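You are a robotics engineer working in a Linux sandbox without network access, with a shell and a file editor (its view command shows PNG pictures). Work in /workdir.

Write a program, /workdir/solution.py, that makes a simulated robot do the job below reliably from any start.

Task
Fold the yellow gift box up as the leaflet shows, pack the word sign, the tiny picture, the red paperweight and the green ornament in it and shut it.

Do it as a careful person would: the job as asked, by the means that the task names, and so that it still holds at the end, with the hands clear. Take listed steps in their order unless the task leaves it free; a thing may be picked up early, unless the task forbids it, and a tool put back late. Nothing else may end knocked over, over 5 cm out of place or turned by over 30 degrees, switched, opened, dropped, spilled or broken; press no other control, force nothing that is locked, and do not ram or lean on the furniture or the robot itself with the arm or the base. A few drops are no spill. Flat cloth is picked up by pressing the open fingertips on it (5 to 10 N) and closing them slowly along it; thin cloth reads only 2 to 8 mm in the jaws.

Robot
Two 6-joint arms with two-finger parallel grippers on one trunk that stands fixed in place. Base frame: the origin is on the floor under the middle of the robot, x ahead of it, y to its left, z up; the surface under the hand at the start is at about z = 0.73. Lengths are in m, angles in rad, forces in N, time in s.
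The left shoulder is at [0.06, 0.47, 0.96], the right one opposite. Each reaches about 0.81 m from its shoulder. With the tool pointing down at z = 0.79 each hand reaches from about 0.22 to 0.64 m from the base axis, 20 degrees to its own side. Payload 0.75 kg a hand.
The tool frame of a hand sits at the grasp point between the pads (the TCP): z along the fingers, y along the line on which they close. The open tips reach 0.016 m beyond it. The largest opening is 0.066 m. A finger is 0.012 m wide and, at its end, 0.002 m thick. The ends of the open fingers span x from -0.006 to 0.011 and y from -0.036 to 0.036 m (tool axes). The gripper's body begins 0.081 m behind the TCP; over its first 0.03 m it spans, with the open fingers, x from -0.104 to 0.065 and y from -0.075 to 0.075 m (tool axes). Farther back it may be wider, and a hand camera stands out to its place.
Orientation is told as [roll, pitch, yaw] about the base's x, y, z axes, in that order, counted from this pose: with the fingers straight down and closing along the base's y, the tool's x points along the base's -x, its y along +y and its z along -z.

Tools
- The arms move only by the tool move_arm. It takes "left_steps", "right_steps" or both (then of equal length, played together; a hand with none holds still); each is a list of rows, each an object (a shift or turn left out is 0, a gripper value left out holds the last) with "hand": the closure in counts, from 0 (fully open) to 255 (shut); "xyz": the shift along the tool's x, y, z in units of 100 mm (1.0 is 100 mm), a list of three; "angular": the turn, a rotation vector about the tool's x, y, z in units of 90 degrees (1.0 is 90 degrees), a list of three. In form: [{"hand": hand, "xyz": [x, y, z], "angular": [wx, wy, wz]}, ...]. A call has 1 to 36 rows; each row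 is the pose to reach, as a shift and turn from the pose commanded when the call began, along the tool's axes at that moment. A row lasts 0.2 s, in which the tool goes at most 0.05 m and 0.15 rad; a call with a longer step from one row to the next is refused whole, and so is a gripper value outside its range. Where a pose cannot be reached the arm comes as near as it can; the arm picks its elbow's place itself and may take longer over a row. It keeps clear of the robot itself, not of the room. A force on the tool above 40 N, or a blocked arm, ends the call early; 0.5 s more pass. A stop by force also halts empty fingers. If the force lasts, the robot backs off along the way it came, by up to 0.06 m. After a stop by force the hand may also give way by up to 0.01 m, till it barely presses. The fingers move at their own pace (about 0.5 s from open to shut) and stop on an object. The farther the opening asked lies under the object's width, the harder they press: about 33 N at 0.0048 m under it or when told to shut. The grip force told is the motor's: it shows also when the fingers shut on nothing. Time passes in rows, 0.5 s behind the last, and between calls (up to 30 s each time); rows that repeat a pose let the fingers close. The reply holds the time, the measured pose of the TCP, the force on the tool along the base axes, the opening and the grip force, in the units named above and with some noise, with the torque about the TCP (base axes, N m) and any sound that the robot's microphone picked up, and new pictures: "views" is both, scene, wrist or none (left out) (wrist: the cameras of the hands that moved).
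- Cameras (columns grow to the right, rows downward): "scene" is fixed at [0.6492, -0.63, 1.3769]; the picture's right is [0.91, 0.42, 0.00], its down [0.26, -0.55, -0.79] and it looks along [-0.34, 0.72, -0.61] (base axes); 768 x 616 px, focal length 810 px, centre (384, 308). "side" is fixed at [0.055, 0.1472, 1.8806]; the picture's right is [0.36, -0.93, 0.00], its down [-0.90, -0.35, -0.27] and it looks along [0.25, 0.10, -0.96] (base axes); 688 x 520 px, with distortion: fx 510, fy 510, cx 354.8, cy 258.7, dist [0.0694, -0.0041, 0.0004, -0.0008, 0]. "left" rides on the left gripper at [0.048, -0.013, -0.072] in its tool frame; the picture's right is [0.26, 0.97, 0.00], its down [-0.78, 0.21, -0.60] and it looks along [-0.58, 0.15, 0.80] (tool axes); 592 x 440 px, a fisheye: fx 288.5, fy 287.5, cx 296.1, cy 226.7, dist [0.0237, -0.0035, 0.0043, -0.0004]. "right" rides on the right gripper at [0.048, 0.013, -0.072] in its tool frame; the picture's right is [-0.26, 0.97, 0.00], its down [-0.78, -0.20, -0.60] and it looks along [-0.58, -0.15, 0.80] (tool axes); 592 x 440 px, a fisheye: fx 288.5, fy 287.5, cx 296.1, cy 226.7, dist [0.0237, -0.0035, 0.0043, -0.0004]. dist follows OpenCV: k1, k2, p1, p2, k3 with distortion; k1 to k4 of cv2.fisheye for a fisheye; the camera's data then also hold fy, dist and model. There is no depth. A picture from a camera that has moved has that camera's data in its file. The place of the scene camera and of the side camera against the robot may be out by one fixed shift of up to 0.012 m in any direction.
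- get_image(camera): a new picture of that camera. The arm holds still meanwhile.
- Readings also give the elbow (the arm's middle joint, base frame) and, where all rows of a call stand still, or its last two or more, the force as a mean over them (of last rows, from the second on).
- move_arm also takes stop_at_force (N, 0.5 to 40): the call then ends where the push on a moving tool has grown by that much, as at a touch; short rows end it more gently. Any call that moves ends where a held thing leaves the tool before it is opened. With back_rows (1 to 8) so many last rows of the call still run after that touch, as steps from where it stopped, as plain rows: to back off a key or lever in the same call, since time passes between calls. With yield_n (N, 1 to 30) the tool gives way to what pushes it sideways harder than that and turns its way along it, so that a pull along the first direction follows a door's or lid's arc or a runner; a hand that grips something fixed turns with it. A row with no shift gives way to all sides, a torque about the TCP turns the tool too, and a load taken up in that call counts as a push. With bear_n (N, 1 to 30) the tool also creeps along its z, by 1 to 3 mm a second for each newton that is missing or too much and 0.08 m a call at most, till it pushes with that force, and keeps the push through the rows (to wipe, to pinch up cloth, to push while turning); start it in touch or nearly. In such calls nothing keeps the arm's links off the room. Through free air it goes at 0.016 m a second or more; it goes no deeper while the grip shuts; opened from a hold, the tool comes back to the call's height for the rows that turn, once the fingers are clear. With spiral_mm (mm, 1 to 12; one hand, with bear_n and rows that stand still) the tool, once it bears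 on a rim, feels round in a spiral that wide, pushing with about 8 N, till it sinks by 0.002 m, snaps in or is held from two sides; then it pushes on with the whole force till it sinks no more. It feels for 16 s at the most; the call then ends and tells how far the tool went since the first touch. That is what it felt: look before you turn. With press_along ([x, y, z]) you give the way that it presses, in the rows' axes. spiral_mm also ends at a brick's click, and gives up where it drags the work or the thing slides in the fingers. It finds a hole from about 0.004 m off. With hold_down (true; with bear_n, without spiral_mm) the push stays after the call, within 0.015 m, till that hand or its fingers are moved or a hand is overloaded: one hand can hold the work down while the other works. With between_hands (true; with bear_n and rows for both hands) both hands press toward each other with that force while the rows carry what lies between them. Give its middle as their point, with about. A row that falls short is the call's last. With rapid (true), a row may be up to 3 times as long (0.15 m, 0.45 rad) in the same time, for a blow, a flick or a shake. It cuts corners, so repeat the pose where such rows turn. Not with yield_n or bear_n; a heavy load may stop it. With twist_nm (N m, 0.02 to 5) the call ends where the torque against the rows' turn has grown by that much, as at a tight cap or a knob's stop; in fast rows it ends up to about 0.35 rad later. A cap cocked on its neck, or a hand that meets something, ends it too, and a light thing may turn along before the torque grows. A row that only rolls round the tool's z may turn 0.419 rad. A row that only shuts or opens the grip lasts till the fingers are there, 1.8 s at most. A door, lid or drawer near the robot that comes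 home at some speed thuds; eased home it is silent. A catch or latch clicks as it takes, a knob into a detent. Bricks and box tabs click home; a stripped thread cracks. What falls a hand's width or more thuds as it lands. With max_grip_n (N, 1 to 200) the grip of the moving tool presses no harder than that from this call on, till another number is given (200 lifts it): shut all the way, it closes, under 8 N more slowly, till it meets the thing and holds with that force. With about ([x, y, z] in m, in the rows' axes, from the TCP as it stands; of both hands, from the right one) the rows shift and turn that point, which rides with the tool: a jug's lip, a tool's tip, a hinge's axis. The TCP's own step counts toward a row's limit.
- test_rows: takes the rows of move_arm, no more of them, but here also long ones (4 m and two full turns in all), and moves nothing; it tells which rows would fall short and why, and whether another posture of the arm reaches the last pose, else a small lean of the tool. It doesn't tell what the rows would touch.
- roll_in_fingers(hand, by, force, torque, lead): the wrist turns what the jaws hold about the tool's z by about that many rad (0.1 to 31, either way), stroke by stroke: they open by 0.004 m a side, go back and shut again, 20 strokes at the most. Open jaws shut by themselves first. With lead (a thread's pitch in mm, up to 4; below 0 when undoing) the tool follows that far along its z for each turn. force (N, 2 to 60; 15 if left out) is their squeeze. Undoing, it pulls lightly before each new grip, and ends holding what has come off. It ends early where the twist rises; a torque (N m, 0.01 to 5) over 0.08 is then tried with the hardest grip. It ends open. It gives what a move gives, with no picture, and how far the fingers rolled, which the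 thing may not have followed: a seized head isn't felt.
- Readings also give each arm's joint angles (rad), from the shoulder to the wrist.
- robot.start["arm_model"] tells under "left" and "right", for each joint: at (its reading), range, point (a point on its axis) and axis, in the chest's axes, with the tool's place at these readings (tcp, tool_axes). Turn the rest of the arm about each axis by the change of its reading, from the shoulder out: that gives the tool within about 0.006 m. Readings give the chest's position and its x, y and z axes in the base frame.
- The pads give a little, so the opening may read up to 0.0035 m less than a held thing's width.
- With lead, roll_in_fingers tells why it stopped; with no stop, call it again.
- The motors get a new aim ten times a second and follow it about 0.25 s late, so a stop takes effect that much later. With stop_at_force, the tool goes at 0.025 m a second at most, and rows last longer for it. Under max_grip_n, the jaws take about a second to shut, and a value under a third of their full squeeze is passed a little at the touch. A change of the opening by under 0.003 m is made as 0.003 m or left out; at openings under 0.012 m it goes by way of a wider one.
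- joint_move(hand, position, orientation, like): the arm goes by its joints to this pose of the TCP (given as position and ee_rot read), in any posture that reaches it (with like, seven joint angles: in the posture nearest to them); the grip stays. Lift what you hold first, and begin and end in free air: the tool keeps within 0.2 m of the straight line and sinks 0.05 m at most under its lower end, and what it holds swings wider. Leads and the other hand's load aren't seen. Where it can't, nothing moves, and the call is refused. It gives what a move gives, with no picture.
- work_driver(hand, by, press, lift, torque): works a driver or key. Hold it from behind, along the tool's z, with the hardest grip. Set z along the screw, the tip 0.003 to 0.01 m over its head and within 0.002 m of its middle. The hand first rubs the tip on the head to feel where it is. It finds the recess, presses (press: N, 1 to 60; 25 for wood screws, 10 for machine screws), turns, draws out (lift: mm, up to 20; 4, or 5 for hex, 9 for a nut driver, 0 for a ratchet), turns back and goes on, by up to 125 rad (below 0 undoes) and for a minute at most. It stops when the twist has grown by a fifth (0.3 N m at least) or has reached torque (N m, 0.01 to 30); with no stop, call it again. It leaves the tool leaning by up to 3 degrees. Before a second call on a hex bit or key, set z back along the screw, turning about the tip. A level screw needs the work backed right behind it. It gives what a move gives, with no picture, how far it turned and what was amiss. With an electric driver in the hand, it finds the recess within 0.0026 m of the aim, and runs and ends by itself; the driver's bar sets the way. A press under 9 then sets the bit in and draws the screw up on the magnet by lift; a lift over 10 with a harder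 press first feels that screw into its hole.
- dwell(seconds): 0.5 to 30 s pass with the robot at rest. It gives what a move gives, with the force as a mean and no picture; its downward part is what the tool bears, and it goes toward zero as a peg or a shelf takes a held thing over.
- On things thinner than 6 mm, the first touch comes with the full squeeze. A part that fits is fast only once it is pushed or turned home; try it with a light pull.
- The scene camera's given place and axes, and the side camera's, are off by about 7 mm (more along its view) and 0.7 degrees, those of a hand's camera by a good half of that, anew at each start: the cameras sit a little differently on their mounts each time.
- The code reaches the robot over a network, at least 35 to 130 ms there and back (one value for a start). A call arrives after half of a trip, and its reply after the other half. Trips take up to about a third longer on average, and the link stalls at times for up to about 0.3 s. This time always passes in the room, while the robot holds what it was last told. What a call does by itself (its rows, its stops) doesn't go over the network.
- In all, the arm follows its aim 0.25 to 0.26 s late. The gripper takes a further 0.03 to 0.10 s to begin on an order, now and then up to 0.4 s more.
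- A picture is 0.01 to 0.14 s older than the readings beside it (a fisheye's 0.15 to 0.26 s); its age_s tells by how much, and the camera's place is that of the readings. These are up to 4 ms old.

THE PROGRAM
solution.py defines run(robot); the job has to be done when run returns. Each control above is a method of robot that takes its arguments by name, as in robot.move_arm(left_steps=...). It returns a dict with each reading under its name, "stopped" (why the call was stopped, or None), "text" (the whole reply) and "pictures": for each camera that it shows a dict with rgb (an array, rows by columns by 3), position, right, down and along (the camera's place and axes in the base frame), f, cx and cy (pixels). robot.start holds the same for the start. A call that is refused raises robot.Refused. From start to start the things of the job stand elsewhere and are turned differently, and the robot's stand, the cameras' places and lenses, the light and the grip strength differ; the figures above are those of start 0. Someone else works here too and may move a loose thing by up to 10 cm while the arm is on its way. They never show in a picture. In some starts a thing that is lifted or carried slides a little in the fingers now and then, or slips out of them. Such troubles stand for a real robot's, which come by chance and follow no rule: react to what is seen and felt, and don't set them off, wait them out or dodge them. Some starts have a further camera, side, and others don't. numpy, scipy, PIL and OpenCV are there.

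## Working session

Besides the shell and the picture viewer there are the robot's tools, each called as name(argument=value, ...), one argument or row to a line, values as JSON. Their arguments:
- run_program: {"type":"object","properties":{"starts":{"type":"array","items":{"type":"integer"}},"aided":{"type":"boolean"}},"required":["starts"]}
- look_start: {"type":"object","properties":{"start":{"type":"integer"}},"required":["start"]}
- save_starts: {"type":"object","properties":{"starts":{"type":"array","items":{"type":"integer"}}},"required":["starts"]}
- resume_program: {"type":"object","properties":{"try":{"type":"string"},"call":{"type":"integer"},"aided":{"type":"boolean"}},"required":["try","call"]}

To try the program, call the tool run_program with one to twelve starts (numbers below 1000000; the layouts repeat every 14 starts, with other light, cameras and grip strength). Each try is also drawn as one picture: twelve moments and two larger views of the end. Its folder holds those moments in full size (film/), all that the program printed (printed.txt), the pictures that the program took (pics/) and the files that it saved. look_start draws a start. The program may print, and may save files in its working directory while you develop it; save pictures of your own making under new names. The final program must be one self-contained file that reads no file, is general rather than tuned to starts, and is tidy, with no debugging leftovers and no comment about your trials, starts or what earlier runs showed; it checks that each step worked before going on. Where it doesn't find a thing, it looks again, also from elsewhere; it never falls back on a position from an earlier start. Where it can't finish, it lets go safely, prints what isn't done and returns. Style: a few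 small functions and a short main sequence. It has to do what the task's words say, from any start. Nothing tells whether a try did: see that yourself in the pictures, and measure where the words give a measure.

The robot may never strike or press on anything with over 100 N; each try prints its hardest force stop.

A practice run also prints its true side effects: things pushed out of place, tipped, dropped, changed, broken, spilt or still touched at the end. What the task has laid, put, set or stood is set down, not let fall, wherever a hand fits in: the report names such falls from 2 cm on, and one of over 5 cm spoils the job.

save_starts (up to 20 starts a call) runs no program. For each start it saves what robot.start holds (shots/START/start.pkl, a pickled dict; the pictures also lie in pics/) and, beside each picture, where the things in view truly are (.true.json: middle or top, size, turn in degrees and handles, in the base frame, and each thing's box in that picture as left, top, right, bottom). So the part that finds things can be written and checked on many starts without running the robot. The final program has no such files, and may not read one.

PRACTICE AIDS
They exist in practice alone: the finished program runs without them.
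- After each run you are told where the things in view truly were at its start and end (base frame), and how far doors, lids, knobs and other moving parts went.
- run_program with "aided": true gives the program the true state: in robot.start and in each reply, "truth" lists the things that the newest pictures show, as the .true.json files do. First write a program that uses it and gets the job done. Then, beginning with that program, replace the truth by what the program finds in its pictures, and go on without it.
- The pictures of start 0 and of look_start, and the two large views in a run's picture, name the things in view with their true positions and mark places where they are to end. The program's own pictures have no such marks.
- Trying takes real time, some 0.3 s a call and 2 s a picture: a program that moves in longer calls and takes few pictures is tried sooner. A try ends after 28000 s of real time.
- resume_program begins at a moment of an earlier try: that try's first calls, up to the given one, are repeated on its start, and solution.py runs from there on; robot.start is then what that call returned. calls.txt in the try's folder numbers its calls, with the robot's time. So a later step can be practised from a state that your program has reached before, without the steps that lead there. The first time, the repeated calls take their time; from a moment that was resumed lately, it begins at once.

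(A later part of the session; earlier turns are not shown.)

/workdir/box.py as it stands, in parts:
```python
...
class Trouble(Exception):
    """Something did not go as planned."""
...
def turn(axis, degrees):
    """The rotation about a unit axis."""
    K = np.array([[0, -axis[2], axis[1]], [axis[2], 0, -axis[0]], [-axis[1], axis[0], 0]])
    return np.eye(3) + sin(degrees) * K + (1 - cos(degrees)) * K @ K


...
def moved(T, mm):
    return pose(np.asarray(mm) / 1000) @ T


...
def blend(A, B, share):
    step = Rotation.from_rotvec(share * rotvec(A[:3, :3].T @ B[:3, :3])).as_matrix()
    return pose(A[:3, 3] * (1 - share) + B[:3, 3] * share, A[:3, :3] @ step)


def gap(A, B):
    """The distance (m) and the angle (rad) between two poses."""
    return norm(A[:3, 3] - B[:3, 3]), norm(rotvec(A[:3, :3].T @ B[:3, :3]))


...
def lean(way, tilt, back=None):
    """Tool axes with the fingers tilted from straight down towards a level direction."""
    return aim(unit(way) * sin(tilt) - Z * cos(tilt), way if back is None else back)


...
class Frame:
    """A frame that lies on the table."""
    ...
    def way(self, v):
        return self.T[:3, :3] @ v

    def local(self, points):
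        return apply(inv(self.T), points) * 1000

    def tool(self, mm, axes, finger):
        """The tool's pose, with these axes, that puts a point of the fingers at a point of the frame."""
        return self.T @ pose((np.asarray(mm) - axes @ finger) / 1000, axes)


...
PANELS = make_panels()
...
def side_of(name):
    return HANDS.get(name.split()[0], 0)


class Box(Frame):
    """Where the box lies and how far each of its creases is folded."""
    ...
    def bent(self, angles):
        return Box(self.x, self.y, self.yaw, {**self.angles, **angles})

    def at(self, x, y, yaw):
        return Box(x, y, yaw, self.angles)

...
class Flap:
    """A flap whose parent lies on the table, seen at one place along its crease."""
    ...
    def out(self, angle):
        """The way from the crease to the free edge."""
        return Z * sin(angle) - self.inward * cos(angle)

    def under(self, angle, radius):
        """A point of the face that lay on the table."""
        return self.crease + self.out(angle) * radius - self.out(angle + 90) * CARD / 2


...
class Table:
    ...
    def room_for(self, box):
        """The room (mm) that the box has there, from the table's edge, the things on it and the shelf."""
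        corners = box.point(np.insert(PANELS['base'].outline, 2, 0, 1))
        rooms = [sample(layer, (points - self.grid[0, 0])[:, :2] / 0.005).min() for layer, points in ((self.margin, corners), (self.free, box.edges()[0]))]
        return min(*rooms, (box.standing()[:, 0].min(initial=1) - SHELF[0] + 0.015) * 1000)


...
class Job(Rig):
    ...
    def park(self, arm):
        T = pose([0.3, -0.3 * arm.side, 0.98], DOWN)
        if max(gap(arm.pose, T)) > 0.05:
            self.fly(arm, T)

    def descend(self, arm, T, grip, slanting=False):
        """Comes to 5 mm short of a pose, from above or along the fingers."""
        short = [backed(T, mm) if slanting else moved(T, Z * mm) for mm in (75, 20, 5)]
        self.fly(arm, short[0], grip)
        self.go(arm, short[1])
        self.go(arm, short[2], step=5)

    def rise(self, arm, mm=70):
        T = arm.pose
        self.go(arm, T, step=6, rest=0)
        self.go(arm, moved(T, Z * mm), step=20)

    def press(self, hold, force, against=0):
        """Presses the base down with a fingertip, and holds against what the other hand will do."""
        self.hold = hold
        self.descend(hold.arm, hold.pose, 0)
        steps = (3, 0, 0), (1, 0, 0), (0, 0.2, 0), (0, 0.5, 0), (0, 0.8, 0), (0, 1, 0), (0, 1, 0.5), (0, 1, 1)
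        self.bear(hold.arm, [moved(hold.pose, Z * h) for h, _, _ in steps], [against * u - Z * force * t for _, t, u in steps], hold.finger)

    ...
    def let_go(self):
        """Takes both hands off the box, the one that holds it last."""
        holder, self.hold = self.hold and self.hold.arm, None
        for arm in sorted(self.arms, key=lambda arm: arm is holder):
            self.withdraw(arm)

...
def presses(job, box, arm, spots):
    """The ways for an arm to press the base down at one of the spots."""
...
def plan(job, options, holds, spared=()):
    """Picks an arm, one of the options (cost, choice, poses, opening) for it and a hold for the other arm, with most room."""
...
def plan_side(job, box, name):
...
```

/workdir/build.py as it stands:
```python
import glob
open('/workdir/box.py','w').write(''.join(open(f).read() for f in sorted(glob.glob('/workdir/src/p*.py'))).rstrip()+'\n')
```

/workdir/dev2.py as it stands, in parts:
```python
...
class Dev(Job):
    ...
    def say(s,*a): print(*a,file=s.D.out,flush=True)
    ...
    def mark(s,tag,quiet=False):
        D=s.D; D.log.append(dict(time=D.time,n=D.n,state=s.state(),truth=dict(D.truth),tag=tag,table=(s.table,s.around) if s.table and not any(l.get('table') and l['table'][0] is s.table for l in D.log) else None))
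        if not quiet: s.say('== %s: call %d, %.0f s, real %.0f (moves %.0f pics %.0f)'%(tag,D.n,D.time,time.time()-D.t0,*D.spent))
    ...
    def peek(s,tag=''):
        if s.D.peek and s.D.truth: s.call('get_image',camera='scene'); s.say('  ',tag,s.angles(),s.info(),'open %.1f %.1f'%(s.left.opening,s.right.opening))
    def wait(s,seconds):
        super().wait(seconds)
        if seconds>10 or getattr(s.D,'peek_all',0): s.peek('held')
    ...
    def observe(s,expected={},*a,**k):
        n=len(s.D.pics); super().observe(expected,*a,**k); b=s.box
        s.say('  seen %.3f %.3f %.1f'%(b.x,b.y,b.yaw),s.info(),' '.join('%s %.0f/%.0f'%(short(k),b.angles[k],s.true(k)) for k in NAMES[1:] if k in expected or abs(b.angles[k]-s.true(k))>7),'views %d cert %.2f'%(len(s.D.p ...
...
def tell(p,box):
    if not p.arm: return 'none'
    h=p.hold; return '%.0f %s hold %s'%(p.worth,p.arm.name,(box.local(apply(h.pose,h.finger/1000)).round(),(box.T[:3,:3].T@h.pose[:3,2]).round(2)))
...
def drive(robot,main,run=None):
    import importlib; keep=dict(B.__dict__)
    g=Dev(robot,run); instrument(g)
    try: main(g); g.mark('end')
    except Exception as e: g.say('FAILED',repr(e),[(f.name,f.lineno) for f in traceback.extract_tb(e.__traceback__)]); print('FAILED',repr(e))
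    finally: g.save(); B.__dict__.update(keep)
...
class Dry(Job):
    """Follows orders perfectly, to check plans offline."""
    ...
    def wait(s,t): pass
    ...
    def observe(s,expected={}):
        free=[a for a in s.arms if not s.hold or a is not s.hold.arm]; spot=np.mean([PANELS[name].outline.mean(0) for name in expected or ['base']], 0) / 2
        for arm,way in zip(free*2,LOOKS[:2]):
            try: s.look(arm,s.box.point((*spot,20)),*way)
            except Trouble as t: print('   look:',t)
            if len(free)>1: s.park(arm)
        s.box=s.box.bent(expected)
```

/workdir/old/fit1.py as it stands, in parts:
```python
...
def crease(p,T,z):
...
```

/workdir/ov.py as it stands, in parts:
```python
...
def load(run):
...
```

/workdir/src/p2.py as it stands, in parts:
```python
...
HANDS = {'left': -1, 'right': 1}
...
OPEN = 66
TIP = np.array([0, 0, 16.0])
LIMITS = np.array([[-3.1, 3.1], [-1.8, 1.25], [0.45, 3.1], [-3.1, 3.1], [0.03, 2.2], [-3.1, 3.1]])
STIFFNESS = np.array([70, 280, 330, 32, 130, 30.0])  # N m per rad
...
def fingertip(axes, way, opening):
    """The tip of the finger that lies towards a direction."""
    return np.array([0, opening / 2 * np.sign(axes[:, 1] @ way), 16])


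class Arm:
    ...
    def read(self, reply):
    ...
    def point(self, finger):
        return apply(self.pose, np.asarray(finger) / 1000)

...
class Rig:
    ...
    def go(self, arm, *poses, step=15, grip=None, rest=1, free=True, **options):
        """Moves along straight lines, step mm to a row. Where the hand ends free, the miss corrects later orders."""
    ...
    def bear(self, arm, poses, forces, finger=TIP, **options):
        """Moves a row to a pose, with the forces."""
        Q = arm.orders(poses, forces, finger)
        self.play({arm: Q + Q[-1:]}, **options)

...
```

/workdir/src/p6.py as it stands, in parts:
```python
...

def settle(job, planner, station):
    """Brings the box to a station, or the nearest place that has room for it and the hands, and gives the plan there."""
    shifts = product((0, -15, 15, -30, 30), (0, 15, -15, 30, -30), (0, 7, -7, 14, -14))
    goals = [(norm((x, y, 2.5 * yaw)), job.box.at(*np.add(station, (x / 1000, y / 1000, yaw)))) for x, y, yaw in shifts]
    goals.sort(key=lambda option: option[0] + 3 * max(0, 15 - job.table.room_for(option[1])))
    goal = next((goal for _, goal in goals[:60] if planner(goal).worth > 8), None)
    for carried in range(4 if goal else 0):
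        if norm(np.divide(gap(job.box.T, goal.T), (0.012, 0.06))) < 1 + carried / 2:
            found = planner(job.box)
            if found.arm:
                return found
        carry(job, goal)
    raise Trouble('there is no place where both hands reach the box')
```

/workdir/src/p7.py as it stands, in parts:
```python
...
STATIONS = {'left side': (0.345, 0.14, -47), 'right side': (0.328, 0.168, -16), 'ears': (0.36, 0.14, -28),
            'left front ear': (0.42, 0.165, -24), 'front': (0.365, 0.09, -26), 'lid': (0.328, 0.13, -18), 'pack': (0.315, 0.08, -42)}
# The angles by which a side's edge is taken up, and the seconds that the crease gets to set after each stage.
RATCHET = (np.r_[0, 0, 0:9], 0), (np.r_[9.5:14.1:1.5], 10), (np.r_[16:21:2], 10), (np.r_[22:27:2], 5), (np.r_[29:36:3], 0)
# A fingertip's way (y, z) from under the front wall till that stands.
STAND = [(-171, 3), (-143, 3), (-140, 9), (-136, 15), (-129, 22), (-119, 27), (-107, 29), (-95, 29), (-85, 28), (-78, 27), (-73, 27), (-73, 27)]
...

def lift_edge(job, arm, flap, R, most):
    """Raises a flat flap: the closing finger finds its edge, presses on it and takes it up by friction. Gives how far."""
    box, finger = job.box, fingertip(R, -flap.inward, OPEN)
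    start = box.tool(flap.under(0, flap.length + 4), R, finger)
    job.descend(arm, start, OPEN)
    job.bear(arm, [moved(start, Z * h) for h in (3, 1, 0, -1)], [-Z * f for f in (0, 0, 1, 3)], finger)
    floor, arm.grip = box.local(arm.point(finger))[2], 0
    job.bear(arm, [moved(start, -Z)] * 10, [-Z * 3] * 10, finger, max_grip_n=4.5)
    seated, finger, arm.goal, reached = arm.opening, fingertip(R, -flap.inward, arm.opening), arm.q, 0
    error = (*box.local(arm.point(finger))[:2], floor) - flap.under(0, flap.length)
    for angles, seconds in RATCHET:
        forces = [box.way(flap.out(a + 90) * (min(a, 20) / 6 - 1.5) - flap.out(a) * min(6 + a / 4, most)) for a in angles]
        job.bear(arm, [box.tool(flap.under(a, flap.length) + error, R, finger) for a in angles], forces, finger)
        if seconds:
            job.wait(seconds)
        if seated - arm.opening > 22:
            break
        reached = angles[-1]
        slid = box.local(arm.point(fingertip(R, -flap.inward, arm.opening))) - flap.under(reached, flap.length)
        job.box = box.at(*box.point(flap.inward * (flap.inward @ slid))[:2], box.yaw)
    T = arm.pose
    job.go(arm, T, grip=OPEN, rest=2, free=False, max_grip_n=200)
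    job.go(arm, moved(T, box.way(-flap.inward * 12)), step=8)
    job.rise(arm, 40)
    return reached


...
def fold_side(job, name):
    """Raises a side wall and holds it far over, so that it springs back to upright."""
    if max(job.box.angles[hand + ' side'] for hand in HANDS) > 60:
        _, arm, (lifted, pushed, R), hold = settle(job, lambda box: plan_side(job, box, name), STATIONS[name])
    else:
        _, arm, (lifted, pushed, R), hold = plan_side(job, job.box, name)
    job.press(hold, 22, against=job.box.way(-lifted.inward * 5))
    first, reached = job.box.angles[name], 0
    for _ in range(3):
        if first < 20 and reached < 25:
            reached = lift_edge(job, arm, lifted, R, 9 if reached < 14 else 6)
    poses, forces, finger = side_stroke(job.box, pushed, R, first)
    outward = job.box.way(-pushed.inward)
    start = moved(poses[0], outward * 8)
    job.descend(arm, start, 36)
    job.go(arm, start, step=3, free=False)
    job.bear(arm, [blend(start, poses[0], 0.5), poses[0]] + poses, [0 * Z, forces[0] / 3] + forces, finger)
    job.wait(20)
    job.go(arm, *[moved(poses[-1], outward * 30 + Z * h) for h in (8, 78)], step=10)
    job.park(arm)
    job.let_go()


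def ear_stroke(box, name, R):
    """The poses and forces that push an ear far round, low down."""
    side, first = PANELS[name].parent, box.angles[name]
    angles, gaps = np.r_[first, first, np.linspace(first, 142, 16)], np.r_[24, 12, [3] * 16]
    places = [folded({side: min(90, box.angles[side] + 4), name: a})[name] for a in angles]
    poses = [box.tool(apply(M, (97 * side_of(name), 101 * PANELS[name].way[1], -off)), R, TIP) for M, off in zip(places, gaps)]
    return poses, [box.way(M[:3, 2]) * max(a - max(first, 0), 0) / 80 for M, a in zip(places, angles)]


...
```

View /workdir/start0/pics/000_scene.png

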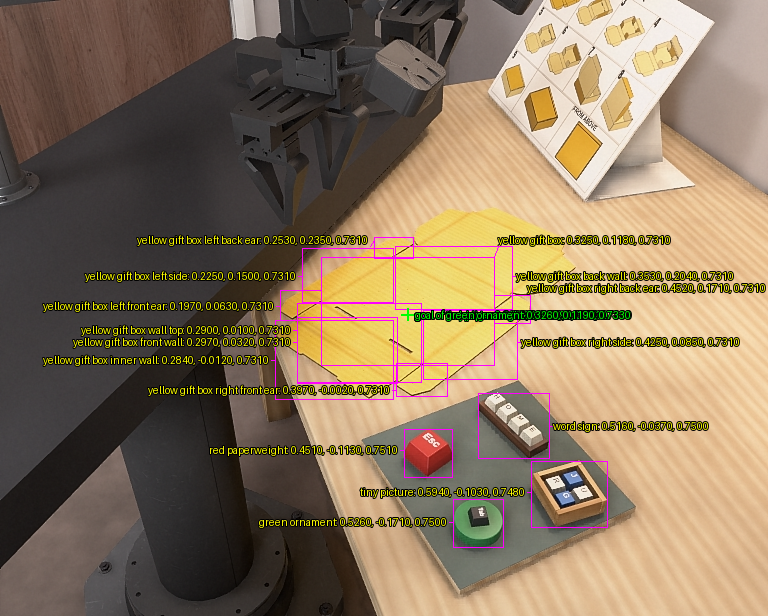

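```bash
cd /workdir
python3 - <<'E'
import re
s=open('src/p2.py').read()
s=s.replace("LIMITS = np.array([[-3.1, 3.1], [-1.8, 1.25], [0.45, 3.1], [-3.1, 3.1], [0.03, 2.2], [-3.1, 3.1]])","LIMITS = np.array([[-3.04, 3.04], [-1.8, 1.22], [0.45, 3.1], [-3.04, 3.04], [0.03, 2.19], [-3.04, 3.04]])")
open('src/p2.py','w').write(s)
E
python3 build.py
cat > booktest.py <<'E'
from dev2 import *
def opposite(name): return ('left' if side_of(name) > 0 else 'right') + ' side'
def cover(name, along):
    flap = Flap(opposite(name), along); flap.crease, flap.length = Flap(name, along).crease, 210.5
    return flap
def plan_book(job, box, name):
    plans = []
    for y in (0, -25, 25, -50, 50):
        options = []
        for flip, tilt in product((1, -1), (7,)):
            flap = cover(name, y); R = lean(flap.inward, tilt, Y * flip)
            up = [box.tool(flap.under(a, flap.length + 4), R, fingertip(R, -flap.inward, 55)) for a in (0, 12, 24, 36)]
            options.append((abs(y) / 25, (flap, R), up, 55))
        plans.append(plan(job, options, lambda arm: presses(job, box, arm, [(x * side_of(name), y) for x in (102,)])))
    return max(plans, key=lambda found: found.worth)
def book(job, arm, flap, R, top=36, G=4.5):
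    box, finger = job.box, fingertip(R, -flap.inward, OPEN)
    start = box.tool(flap.under(0, flap.length + 4), R, finger)
    job.descend(arm, start, OPEN)
    job.bear(arm, [moved(start, Z * h) for h in (3, 1, 0, -1)], [-Z * f for f in (0, 0, 1, 3)], finger)
    floor, arm.grip = box.local(arm.point(finger))[2], 0
    job.bear(arm, [moved(start, -Z)] * 10, [-Z * 3] * 10, finger, max_grip_n=G)
    seated, finger, arm.goal = arm.opening, fingertip(R, -flap.inward, arm.opening), arm.q
    error = (*box.local(arm.point(finger))[:2], floor) - flap.under(0, flap.length); job.say('  seat %.1f'%seated,error.round(1)); job.mark('seated')
    def arc(angles):
        forces = [box.way(flap.out(a + 90) * min(a / 2 - 1.5, 0.8) - flap.out(a) * 5.5) for a in angles]
        job.bear(arm, [box.tool(flap.under(a, flap.length) + error, R, finger) for a in angles], forces, finger)
        p=box.local(arm.point(fingertip(R, -flap.inward, arm.opening)))-flap.crease-error; u=-p@flap.inward
        job.peek('a%d: r%.1f a%.0f y%.1f'%(angles[-1],np.hypot(u,p[2])-flap.length,np.degrees(np.arctan2(p[2]+1.5,u)),p[1]))
    for angles in (np.r_[0,0,0:3:0.3],np.r_[3:12.1:1],np.r_[13.5:24.1:1.5],np.r_[26:top+1:2]):
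        arc(angles)
        if seated - arm.opening > 22: break
    else:
        job.wait(8); arc(np.r_[top:3:-3])
    T = arm.pose
    job.go(arm, T, grip=OPEN, rest=2, free=False, max_grip_n=200)
    job.go(arm, moved(T, box.way(-flap.inward * 12)), step=8)
    job.rise(arm, 40); job.peek('rest')
if __name__=='__main__':
    from multiprocessing import Pool
    def f(n):
        g=Dry(n); o='%d (%.3f %.3f %.0f)'%(n,g.box.x,g.box.y,g.box.yaw)
        for h in HANDS:
            p=plan_book(g,g.box,h+' side'); q=plan_side(g,g.box,h+' side')
            o+=' | %s: book %.0f %s y%s fold %.0f %s'%(h,p.worth,p.arm and p.arm.name,p.arm and p.choice[0].crease[1],q.worth,q.arm and q.arm.name)
        return o
    for r in Pool(2).map(f,sorted(pickle.load(open('tables.pkl','rb')))): print(r)
E
OMP_NUM_THREADS=1 python3 booktest.py; ls -la --time-style=full-iso runs | tail -22 | awk '{print $7,$9}'
```

```text
0 (0.323 0.122 -17) | left: book 4 left y50.0 fold 0 None | right: book 0 None yNone fold 17 left
2 (0.308 0.102 -35) | left: book 5 left y25.0 fold 0 None | right: book 0 None yNone fold 8 right
3 (0.287 0.108 -30) | left: book 0 None yNone fold 0 None | right: book 0 None yNone fold 0 None
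4 (0.306 0.159 -33) | left: book 0 None yNone fold 0 None | right: book 0 None yNone fold 5 left
5 (0.327 -0.025 -89) | left: book 29 right y0.0 fold 19 left | right: book 29 left y0.0 fold 24 right
6 (0.338 0.175 -9) | left: book 0 None yNone fold 0 None | right: book 0 None yNone fold 22 left
7 (0.356 0.200 -56) | left: book 0 None yNone fold 10 left | right: book 27 left y-25.0 fold 0 None
8 (0.379 0.158 -84) | left: book 0 None yNone fold 25 left | right: book 28 left y0.0 fold 0 None
9 (0.401 0.174 -21) | left: book 14 left y-25.0 fold 6 left | right: book 14 left y-50.0 fold 7 left
10 (0.386 0.079 -34) | left: book 0 None yNone fold 25 left | right: book 28 left y0.0 fold 0 None
11 (0.379 0.066 -59) | left: book 17 right y-50.0 fold 25 left | right: book 29 left y0.0 fold 13 right
13 (0.364 0.205 -74) | left: book 0 None yNone fold 6 left | right: book 28 left y-25.0 fold 0 None
19:34:48.186620438 063_start1
19:43:52.686595985 064_start1
19:54:15.414568019 065_start1
20:06:07.538536038 066_start1
20:18:12.406503485 067_start1
20:23:47.598488432 068_start0
20:23:11.806490039 068_start10
20:23:22.910489541 068_start11
20:23:41.230488718 068_start13
20:24:24.094486793 068_start2
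20:24:28.570486592 068_start3
20:24:18.254487055 068_start4
20:23:52.026488233 068_start5
20:23:02.642490451 068_start6
20:23:24.610489464 068_start7
20:24:29.786486537 068_start8
20:23:59.030487919 068_start9
20:41:00.574442042 069_start1
20:54:17.870406236 070_start1
21:49:46.818256737 071_start1
21:50:16.262255415 071_start8
21:57:54.114234853 072_start8
```

```bash
cd /workdir; cat > solution.py <<'E'
import sys; sys.path.insert(0,'/workdir')
from booktest import *
def run(robot): drive(robot,main,'071_start8')
def main(g):
    p=plan_book(g,g.box,'right side')
    _,arm,(flap,R),hold=p; g.say(tell(p,g.box))
    g.press(hold,20,against=g.box.way(-flap.inward*4)); g.mark('held')
    book(g,arm,flap,R); g.park(arm); g.let_go(); g.mark('lifted'); g.observe({'right side':10})
E
```

```text
(no output)
```

resume_program(
  try="runs/071_start8",
  call=30,
  aided=true,
)

```text
start 8: the program ran to its end; ended at 184 s after 35 calls; force stops 0; side effects: none; picture: runs/073_start8/film.png
truly, at the start (base frame, m): yellow gift box middle [0.382, 0.159, 0.731], turned -84.0 degrees; word sign middle [0.541, -0.05, 0.75], turned -53.0 degrees; yellow gift box inside top [0.384, 0.159, 0.733], turned -84.0 degrees; tiny picture middle [0.589, -0.14, 0.748], turned -67.0 degrees; red paperweight middle [0.453, -0.096, 0.751], turned -45.0 degrees; green ornament middle [0.501, -0.178, 0.75], turned -79.0 degrees; yellow gift box left side middle [0.371, 0.264, 0.731], turned to 0.0 degrees (shut 90.0, open 0.0); yellow gift box front wall middle [0.292, 0.149, 0.731], turned to -0.0 degrees (shut 90.0, open 0.0); yellow gift box left front ear middle [0.28, 0.254, 0.731], turned to 0.0 degrees (shut 90.0, open 0.0); yellow gift box wall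 top middle [0.27, 0.147, 0.731], turned to -0.0 degrees (shut 90.0, open 0.0); yellow gift box back wall middle [0.472, 0.169, 0.731], turned to -0.0 degrees (shut 90.0, open 0.0); yellow gift box left back ear middle [0.46, 0.273, 0.731], turned to 0.0 degrees (shut 90.0, open 0.0); yellow gift box inner wall middle [0.247, 0.145, 0.731], turned to 0.0 degrees (shut 90.0, open 0.0); yellow gift box right side middle [0.393, 0.055, 0.731], turned to 0.0 degrees (shut 90.0, open 0.0); yellow gift box right front ear middle [0.302, 0.045, 0.731], turned to 0.0 degrees (shut 90.0, open 0.0); yellow gift box right back ear middle [0.482, 0.065, 0.731], turned to 0.0 degrees (shut 90.0, open 0.0)
truly, at the end (base frame, m): yellow gift box middle [0.382, 0.159, 0.732], turned -84.0 degrees; word sign middle [0.541, -0.05, 0.75], turned -53.0 degrees; yellow gift box inside top [0.384, 0.159, 0.733], turned -84.0 degrees; tiny picture middle [0.589, -0.14, 0.748], turned -67.0 degrees; red paperweight middle [0.453, -0.096, 0.751], turned -45.0 degrees; green ornament middle [0.501, -0.178, 0.75], turned -79.0 degrees; yellow gift box left front ear middle [0.28, 0.254, 0.732], turned to 0.0 degrees (shut 90.0, open 0.0); yellow gift box left side middle [0.371, 0.263, 0.732], turned to 0.0 degrees (shut 90.0, open 0.0); yellow gift box front wall middle [0.292, 0.149, 0.732], turned to 1.0 degrees (shut 90.0, open 0.0); yellow gift box wall top middle [0.269, 0.147, 0.732], turned to -0.0 degrees (shut 90.0, open 0.0); yellow gift box left back ear middle [0.46, 0.272, 0.732], turned to 0.0 degrees (shut 90.0, open 0.0); yellow gift box inner wall middle [0.247, 0.145, 0.733], turned to -0.0 degrees (shut 90.0, open 0.0); yellow gift box back wall middle [0.472, 0.168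, 0.732], turned to -0.1 degrees (shut 90.0, open 0.0); yellow gift box left lid wing middle [0.549, 0.272, 0.731], turned to -0.0 degrees (shut 90.0, open 0.0); yellow gift box right front ear middle [0.302, 0.045, 0.736], turned to 0.2 degrees (shut 90.0, open 0.0); yellow gift box right side middle [0.393, 0.055, 0.736], turned to 12.5 degrees (shut 90.0, open 0.0)
truly, parts that move: yellow gift box left side turns from 90 (shut) to 0 (open) degrees: 0 at the start, 0 to 4.8 on the way, 0 at the end; yellow gift box front wall turns from 90 (shut) to 0 (open) degrees: -0 at the start, -0 to 2.5 on the way, 1 at the end; yellow gift box left front ear turns from 90 (shut) to 0 (open) degrees: 0 at the start, 0 to 0 on the way, 0 at the end; yellow gift box wall top turns from 90 (shut) to 0 (open) degrees: -0 at the start, -0 to -0 on the way, -0 at the end; yellow gift box back wall turns from 90 (shut) to 0 (open) degrees: -0 at the start, -0.1 to 10 on the way, -0.1 at the end; yellow gift box left back ear turns from 90 (shut) to 0 (open) degrees: 0 at the start, 0 to 0 on the way, 0 at the end; yellow gift box inner wall turns from 90 (shut) to 0 (open) degrees: 0 at the start, 0 to 0 on the way, -0 at the end; yellow gift box right side turns from 90 (shut) to 0 (open) degrees: 0 at the start, -0.1 to 35.9 on the way, 12.5 at the end
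```

```bash
cd /workdir; cat runs/073*/log.txt
```

```text
restored 1 97.0 97.0 fold_side left side
28 left hold (array([102.,   0.,   3.]), array([-0.35,  0.23, -0.91]))
== held: call 34, 107 s, real 6 (moves 6 pics 0)
  seat 56.1 [-4.7 -1.   0.5]
== seated: call 39, 123 s, real 18 (moves 17 pics 0)
   a2: r-5.5 a3 y0.1 BW1 RS2 (0.382 0.159 -84.0 tilt 3) open 47.6 0.0
   a12: r-5.6 a12 y-0.0 FW1 BW3 LS2 RS11 (0.382 0.158 -84.0 tilt 11) open 44.2 0.0
   a24: r-5.4 a24 y0.1 FW2 BW6 LS4 RS23 (0.383 0.153 -84.0 tilt 23) open 44.2 0.0
   a36: r-4.9 a37 y-0.2 FW2 BW10 LS5 RS35 (0.384 0.144 -84.0 tilt 35) open 40.8 0.0
   a6: r-5.5 a6 y0.9 FW2 BW1 RS6 RBE1 (0.383 0.159 -84.0 tilt 6) open 41.1 0.0
   rest FW2 BW1 RS6 RBE1 (0.383 0.159 -84.0 tilt 6) open 66.0 0.0
== lifted: call 59, 164 s, real 49 (moves 43 pics 5)
  seen 0.378 0.159 -84.0 (0.382 0.159 -84.0 tilt 0) RS 14/12 views 2 cert 0.88 call 65
== end: call 65, 184 s, real 64 (moves 52 pics 7)
```

```bash
cd /workdir
python3 - <<'E'
s=open('src/p7.py').read()
a=s.index("def lift_edge("); b=s.index("def ear_stroke(")
new='''def opposite(name):
    return 'left side' if side_of(name) > 0 else 'right side'


def swivelled(box, pivot, degrees):
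    place = Frame(box.x, box.y, box.yaw + degrees)
    return box.at(*(box.point((*pivot, 0)) - place.way((*pivot, 0)) / 1000)[:2], place.yaw)


def plan_swivel(job, goal):
    """The way to turn the flat blank about one fingertip, pushing an edge with another, that ends nearest a goal."""
    box = job.box
    routes = [(pivot, [swivelled(box, pivot, a) for a in np.linspace(0, angle, 13)])
              for pivot, angle in product(PIVOTS, np.r_[-50:-5:6, 8:51:6])]
    routes.sort(key=lambda option: norm(np.divide(gap(option[1][-1].T, goal.T), (0.1, 1))))
    for pivot, route in routes:
        if min(map(job.table.room_for, route[::3])) < min(8, job.table.room_for(box) - 3):
            continue
        options = []
        for (x, y, inward), tilt, flip in product(PUSHES, (7, 18), (1, -1)):
            R, lever = lean(inward, tilt, np.cross(inward, Z) * flip), np.cross((x - pivot[0], y - pivot[1], 0), inward)[2]
            tips = [(box, (x, y, 0) - inward * 8)] + [(place, (x, y, 0)) for place in route]
            poses = [place.tool(tip, R, fingertip(R, -inward, 56)) for place, tip in tips]
            if lever * np.sign(route[-1].yaw - box.yaw) > 120:
                options.append((tilt / 4, (route, poses, inward), poses[::4] + poses[-1:], 56))
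        found = plan(job, options, lambda arm: presses(job, box, arm, [pivot]))
        if found.worth > 8:
            return found
    raise Trouble('the flat box cannot be turned')


def swivel(job, goal):
    _, arm, (route, poses, inward), hold = plan_swivel(job, goal)
    job.press(hold, 10)
    job.descend(arm, poses[0], 56)
    job.go(arm, moved(poses[0], Z * 1.5), poses[0], step=2, free=False)
    job.bear(arm, poses[1:], [place.way(inward * 1.5 - Z / 2) for place in route])
    job.go(arm, moved(arm.pose, route[-1].way(Z * 3 - inward * 8)), step=4, free=False)
    job.rise(arm)
    job.box = route[-1]
    job.let_go()
    job.observe()


def prise_stroke(box, name, y, R, angles):
    """The poses that take the far edge of the blank up round a side's crease, and the way out to that edge in each."""
    far = Flap(opposite(name), y)
    far.crease = Flap(name, y).crease
    return [box.tool(far.under(a, 210.5), R, fingertip(R, -far.inward, 56)) for a in angles], [box.way(far.out(a)) for a in angles]


def plan_prise(job, box, name):
    plans, way = [], PANELS[name].way
    slants = product((30, 40), (0, -25, 25)) if box.angles[opposite(name)] > 6 else [(7, 0)]
    axes = [(abs(swing) / 8, turn(Z, swing) @ lean(way, tilt, Y * flip)) for (tilt, swing), flip in product(slants, (1, -1))]
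    for y in (0, -25, 25, -50, 50):
        options = [(cost + abs(y) / 25, (y, R), prise_stroke(box, name, y, R, (0, 13, 26, 40))[0], OPEN) for cost, R in axes]
        plans.append(plan(job, options, lambda arm: presses(job, box, arm, [(102 * side_of(name), y)])))
        if plans[-1].worth > 20:
            break
    return max(plans, key=lambda found: found.worth)


def prise_side(job, name):
    """Holds a side down and opens the rest of the blank like a book, so that the side stays a little up afterwards.

    The far edge is taken up by a finger that closes on it gently: by friction, or from below if it is off the table.
    """
    _, arm, (y, R), hold = plan_prise(job, job.box, name)
    if not arm:
        raise Trouble('the hands do not reach both sides')
    push, angles = 2 if job.box.angles[opposite(name)] > 6 else 5.5, np.r_[0, 0, 0:3:0.3, 3:12, 12:24:1.5, 24:41:2]
    poses, ways = prise_stroke(job.box, name, y, R, angles)
    forces = [Z * min(a / 2 - 1.5, 0.8) - way * push for a, way in zip(angles, ways)]
    start = moved(poses[0], Z * 5 * abs(poses[0][2, 1]))
    job.press(hold, 20, against=ways[0] * push * 0.7)
    job.descend(arm, start, OPEN)
    job.bear(arm, [moved(start, Z * h) for h in (3, 1, 0, 0)], [-Z * f for f in (0, 0, 1, 2)])
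    arm.grip = 40
    job.bear(arm, [start] * 6 + poses[:1] * 4, [-Z * 1.5] * 10, max_grip_n=4.5)
    job.bear(arm, poses, forces)
    job.wait(8)
    job.bear(arm, poses[:11:-2], forces[:11:-2])
    job.go(arm, moved(arm.pose, ways[0] * 4), step=4, grip=OPEN, rest=2, free=False, max_grip_n=200)
    job.go(arm, moved(arm.pose, ways[0] * 15), step=8, rest=0)
    job.rise(arm, 50)
    job.let_go()


def side_stroke(box, flap, R, first=0):
    """The poses and forces that push a side wall far over, and the fingertip that does it."""
    angles, finger = np.r_[7, 7, np.linspace(12, 155, 16)], fingertip(R, -flap.inward, 36)
    angles = angles[angles > first - 25]
    tips = [np.maximum(flap.under(a, flap.length) - flap.out(max(a, 72)) * min(10, 5 + a / 12), (-np.inf, -np.inf, 0.8)) for a in angles]
    forces = [flap.out(a + 90) * np.interp(a, (0, 80, 130, 152), (0, 4, 5, 10)) + flap.inward * np.interp(a, (30, 80), (4, 0)) for a in angles]
    return [box.tool(tip, R, finger) for tip in tips], [box.way(force) * (a > first) for a, force in zip(angles, forces)], finger


def plan_side(job, box, name):
    plans = []
    for end in (1, -1):
        options = []
        for y, tilt, swing, flip in product((10, 30), (12, 24, 36), (0, -25, 25), (1, -1)):
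            flap = Flap(name, y * end)
            R = turn(Z, swing) @ lean(flap.inward, tilt, Y * flip)
            poses = side_stroke(box, flap, R)[0]
            options.append((y / 20 + tilt / 12 + abs(swing) / 8, (flap, R), poses[::4] + poses[-1:], 36))
        spots = [(x * side_of(name), y * end) for y in (0, -20) for x in (-10, -35)]
        plans.append(plan(job, options, lambda arm: presses(job, box, arm, spots)))
    return max(plans, key=lambda found: found.worth)


def plan_sides(job, box):
    """The least room that the hands have for prising both sides and folding one, and the side to begin with."""
    def worth(name):
        first = plan_prise(job, box, name).worth
        return first and min(first, plan_prise(job, box.bent({name: 14}), opposite(name)).worth)

    room, name = max((worth(hand + ' side'), hand + ' side') for hand in HANDS)
    return room and min(room, max(plan_side(job, box, side).worth for side in (name, opposite(name)))), name


def fold_side(job, name):
    """Gets a finger under a side wall and holds it far over, so that it springs back to upright."""
    _, arm, (flap, R), hold = settle(job, lambda box: plan_side(job, box, name), STATIONS[name], 15)
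    poses, forces, finger = side_stroke(job.box, flap, R, job.box.angles[name] - 10)
    outward = job.box.way(-flap.inward)
    start = moved(poses[0], outward * 9)
    job.press(hold, 22, against=outward * 4)
    job.descend(arm, start, 36, slanting=True)
    job.go(arm, start, step=3, free=False)
    job.bear(arm, [blend(start, poses[0], 0.5), poses[0]] + poses, [0 * Z, forces[0] / 3] + forces, finger)
    job.wait(20)
    job.go(arm, *[moved(poses[-1], outward * mm + Z * h) for mm, h in ((30, 10), (40, 70))], step=10)
    job.let_go()


'''
s=s[:a]+new+s[b:]
a=s.index("# The angles by which"); b=s.index("# A fingertip's way (y, z)")
s=s[:a]+'''# Points about which the flat blank can be turned, and points of its edge that can be pushed, with the way into it.
PIVOTS = [(x, y) for x in (-105, -50, 0, 50, 105) for y in (-90, -45, 0, 45, 90, 150, 210)] + [(-60, -135), (0, -135), (60, -135)]
PUSHES = [(x * s, y, way * (s, 1, 1)) for s in (1, -1) for x, y, way in ((112.5, 190, -X), (123, -82, -X), (50, 273, -Y), (48, -157.4, Y))]
'''+s[b:]
s=s.replace("    job.park(arm)\n    job.let_go()","    job.let_go()")
open('src/p7.py','w').write(s)
s=open('src/p6.py').read()
s=s.replace('''def settle(job, planner, station):
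    """Brings the box to a station, or the nearest place that has room for it and the hands, and gives the plan there."""
''','''def settle(job, planner, station, enough=np.inf):
    """Gives a step's plan. Unless the hands have enough room as it is, the box is first brought to a station, or near it."""
    found = planner(job.box)
    if found.worth > enough:
        return found
''')
open('src/p6.py','w').write(s)
E
python3 build.py; cat scan2.py
cat > t11.py <<'E'
from dev2 import *
from multiprocessing import Pool
def f(a):
    g=Dry(5); g.around=[]; b=Box(*a,{}); t=time.time()
    r=[plan_prise(g,b,'right side').worth]
    if r[0]: r+=[plan_prise(g,b.bent({'right side':14}),'left side').worth]+[plan_side(g,b,h+' side').worth for h in HANDS]
    return '/'.join('%.0f'%x for x in r)
for yaw in (-25,-40,-55,-70,-85):
    print('yaw',yaw)
    ys=(0.04,0.08,0.12,0.16,0.2)
    for x in (0.32,0.35,0.38,0.41): print(x,' '.join('%-12s'%r for r in Pool(2).map(f,[(x,y,yaw) for y in ys])))
E
time OMP_NUM_THREADS=1 python3 t11.py
```

```text
from dev2 import *
from multiprocessing import Pool
S={'left side':92,'right side':92}; E0={**S,**{e:-35 for e in NAMES if 'ear' in e}}; E1={**S,**{e:88 for e in NAMES if 'ear' in e}}
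F={**E1,'front':89,'top':80,'inner':100}
g=Dry(1 if 0 else 2); g.around=[]
def f(a):
    b=Box(*a[1:],eval(sys.argv[2])); p=eval(sys.argv[1],globals(),dict(b=b)); return p.worth
if __name__=='__main__':
    xs,ys,yaws=eval(sys.argv[3]); R=np.array(Pool(2).map(f,[(0,x,y,w) for w in yaws for x in xs for y in ys])).reshape(len(yaws),len(xs),len(ys))
    T=pickle.load(open('tables.pkl','rb'))
    print('y:',ys)
    for w,M in zip(yaws,R):
        for x,r in zip(xs,M): print(w,x,' '.join('%3.0f'%v for v in r),'  room',' '.join('%3.0f'%min(t.room_for(Box(x,y,w,eval(sys.argv[2]))) for _,t in T.values()) for y in ys))
yaw -25
0.32 0            0            0            0            0           
0.35 20/21/6/14   20/6/6/0     9/0/6/15     0            0           
0.38 28/9/22/0    27/0/22/0    24/0/22/0    18/0/19/14   5/0/0/0     
0.41 28/0/23/0    27/0/23/0    27/0/23/0    23/0/12/0    0           
yaw -40
0.32 24/26/0/25   24/26/0/23   24/13/0/22   7/3/0/9      0           
0.35 24/26/25/24  24/25/25/22  24/20/24/15  24/11/22/7   8/0/10/0    
0.38 29/25/25/23  28/24/25/17  27/16/23/0   20/0/23/0    19/0/0/0    
0.41 28/24/25/19  28/17/23/0   27/0/23/0    25/0/15/0    20/0/0/0    
yaw -55
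0.32 29/27/25/26  29/27/25/26  28/27/25/26  27/26/23/22  21/17/22/15 
0.35 29/29/25/26  29/29/25/26  28/26/25/23  28/21/25/21  26/24/15/0  
0.38 29/29/25/26  29/26/25/26  28/26/26/22  27/23/23/14  27/18/6/0   
0.41 29/26/25/26  28/26/25/22  27/25/26/21  26/24/20/0   20/0/0/0    
yaw -70
0.32 29/29/26/26  29/29/26/26  29/29/26/26  28/29/26/26  28/26/23/22 
0.35 29/29/26/26  29/29/26/26  29/29/26/26  28/29/26/25  27/26/18/21 
0.38 29/29/26/26  29/29/26/26  28/29/26/26  28/26/25/22  27/22/9/10  
0.41 29/29/26/26  29/29/26/26  28/26/26/23  27/26/23/21  21/23/0/0   
yaw -85
0.32 29/29/26/26  29/29/26/26  29/29/26/26  29/29/26/26  28/29/24/25 
0.35 29/29/26/26  29/29/26/26  29/29/26/26  28/29/26/26  28/29/19/22 
0.38 29/29/26/26  29/29/26/26  29/29/26/26  28/29/26/26  27/29/10/20 
0.41 29/29/26/26  29/29/26/26  28/29/26/26  28/29/23/22  27/26/0/9   
real	1m33.972s
user	2m54.389s
sys	0m2.675s
```

```bash
cd /workdir; grep -n -A4 "def front_holds" ops.py; grep -n "mash(\|turn_flap(\|raise_lid(\|shift(" runs/05[1-9]*/solution.py runs/06[0-9]*_start1/solution.py 2>/dev/null | cut -c1-260 | head -20; sed -n 1,40p runs/071_start1/log.txt | cut -c1-200
```

```text
227:def front_holds(box, moves): return lambda arm: pinches(arm, box, [('front', (x, -92)) for x in (30, 0, 55)], moves)
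228-def plan_lid(g, box):
229-    options = []
230-    for swing, tilt, spin in itertools.product((-30, -50, -70), (45, 35), (0, 180)):
231-        R = lean(rz(np.radians(swing)) @ X, tilt) @ rz(np.radians(spin)); arc = [(-125, 135, 2), (-98, 135, 2)] + [(-98 + a / 12, 135 - a / 10, a) for a in range(9, 109, 9)]
runs/051_start1/solution.py:9:    raise_lid(g,box); g.see(); tell(g,box); box=locate(g,box); park(g,g.left); g.mark('lid')
runs/051_start1/solution.py:10:    for s in (-1,1): turn_flap(g,box,('wing',s),155,(35,45,25))
runs/052_start1/solution.py:6:    for s in (1,-1): turn_flap(g,box,('wing',s),152,(30,25,20)); g.see(); tell(g,box)
runs/052_start1/solution.py:8:    turn_flap(g,box,'tuck',115); g.see(); tell(g,box); g.mark('tuck')
runs/053_start1/solution.py:6:    for s in (1,): turn_flap(g,box,('wing',s),150,(30,25,20)); g.see(); tell(g,box)
runs/053_start1/solution.py:8:    turn_flap(g,box,'tuck',125); g.see(); tell(g,box); box=locate(g,box); park(g,g.left); g.mark('flaps')
runs/054_start1/solution.py:6:    turn_flap(g,box,('wing',1),150,(30,25,20)); g.see(); box=g.est; tell(g,box); box.angles['wing',1]=85
runs/054_start1/solution.py:8:    turn_flap(g,box,'tuck',125); g.see(); box=g.est; tell(g,box); box.angles['tuck']=72; box=locate(g,box,['back','lid'],(0,120,60),height=.22); park(g,g.left); g.mark('flaps')
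runs/055_start1/solution.py:7:        box=mash(g,box,name,most); box.angles[name]=.6*most; box.angles.update(back=10,lid=0)
runs/055_start1/solution.py:9:    box=shift(g,box,Box(.31,.09,np.radians(-38)),[('front',(x,-92)) for x in (0,30)]); g.est=box; g.mark('station')
runs/056_start1/solution.py:7:        box=mash(g,box,name,most); box.angles[name]=.6*most; box.angles.update(back=10,lid=0)
runs/056_start1/solution.py:9:    box=shift(g,box,Box(.31,.09,np.radians(-38)),[('front',(x,-92)) for x in (0,30)]); g.est=box; g.mark('station')
runs/058_start1/solution.py:7:    box=shift(g,box,Box(.315,.08,np.radians(-42)),[('front',(x,-92)) for x in (0,30)]); g.est=box; g.mark('station')
survey 0.298 0.099 -46.5 (0.292 0.093 -47.0 tilt 0) 1851
== survey: call 30, 103 s, real 119
== fold_side right side: call 30, 103 s, real 122
  lift_edge 35
   held RS148 RFE-34 RBE-34 (0.291 0.093 -48.0 tilt 0) open 0.0 36.8
  seen 0.299 0.097 -47.5 (0.292 0.091 -48.0 tilt 0) RS 89/88 RFE -14/-16 RBE -16/-16 views 2 cert 0.83 call 71
== fold_side left side: call 71, 259 s, real 276
== carry : call 71, 259 s, real 277
  seen 0.346 0.139 -47.4 (0.341 0.132 -48.0 tilt 0)  views 2 cert 0.94 call 86
  settle 20 left hold (array([ 25., -20.,   3.]), array([ 0.14,  0.63, -0.77]))
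  lift_edge 8
  lift_edge 26
   held LS148 LFE-37 LBE-37 RS88 RFE-16 RBE-16 (0.341 0.134 -49.0 tilt 0) open 37.4 0.0
  seen 0.346 0.140 -48.2 (0.341 0.134 -49.0 tilt 0) LS 88/89 LFE -17/-18 LBE -17/-18 views 2 cert 0.89 call 137
== fold_ear right front ear: call 137, 494 s, real 449
== carry : call 137, 494 s, real 449
  seen 0.362 0.139 -28.1 (0.357 0.132 -29.0 tilt 0)  views 2 cert 0.88 call 152
  settle 27 right hold (array([ 0., 20.,  3.]), array([ 0.25, -0.34, -0.91]))
   held LS87 LFE-18 LBE-18 RS80 RFE149 RBE-16 (0.357 0.131 -29.0 tilt 0) open 0.0 0.0
  seen 0.363 0.138 -28.3 (0.358 0.130 -29.0 tilt 0) RS 79/78 RFE 89/89 views 2 cert 0.90 call 176
== fold_ear right back ear: call 176, 633 s, real 532
  settle 27 left hold (array([  0., -20.,   3.]), array([-0.02,  0.64, -0.77]))
   held LS87 LFE-18 LBE-18 RS80 RFE89 RBE152 (0.358 0.131 -29.0 tilt 0) open 0.0 0.0
  seen 0.363 0.138 -28.1 (0.358 0.130 -29.0 tilt 0) RS 81/80 RBE 90/91 views 2 cert 0.90 call 200
== fold_ear left back ear: call 200, 720 s, real 588
  settle 27 left hold (array([  0., -20.,   3.]), array([-0.01,  0.42, -0.91]))
   held LS84 LFE-18 LBE140 RS80 RFE89 RBE91 (0.358 0.131 -29.0 tilt 0) open 0.0 0.0
  seen 0.363 0.139 -28.3 (0.358 0.132 -29.0 tilt 0) LS 84/84 LBE 83/84 views 2 cert 0.90 call 226
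== fold_ear left back ear: call 226, 815 s, real 650
  settle 27 left hold (array([  0., -20.,   3.]), array([-0.02,  0.64, -0.77]))
   held LS82 LFE-18 LBE138 RS80 RFE89 RBE91 (0.359 0.133 -29.0 tilt 0) open 0.0 0.0
  seen 0.364 0.139 -28.3 (0.359 0.133 -29.0 tilt 0) LS 82/82 LBE 83/84 views 2 cert 0.90 call 251
== fold_ear left front ear: call 251, 918 s, real 714
== carry : call 251, 918 s, real 715
  seen 0.422 0.161 -24.1 (0.417 0.152 -25.0 tilt 0)  views 2 cert 0.84 call 267
  settle 16 right hold (array([ 0., 20.,  3.]), array([ 0.26, -0.33, -0.91]))
   held LS83 LFE143 LBE84 RS80 RFE89 RBE91 (0.418 0.152 -26.0 tilt 0) open 0.0 0.0
  seen 0.424 0.160 -24.7 (0.419 0.152 -26.0 tilt 0) LS 83/83 LFE 85/85 views 2 cert 0.92 call 291
== fold_front inner: call 291, 1066 s, real 802
== carry : call 291, 1066 s, real 803
```

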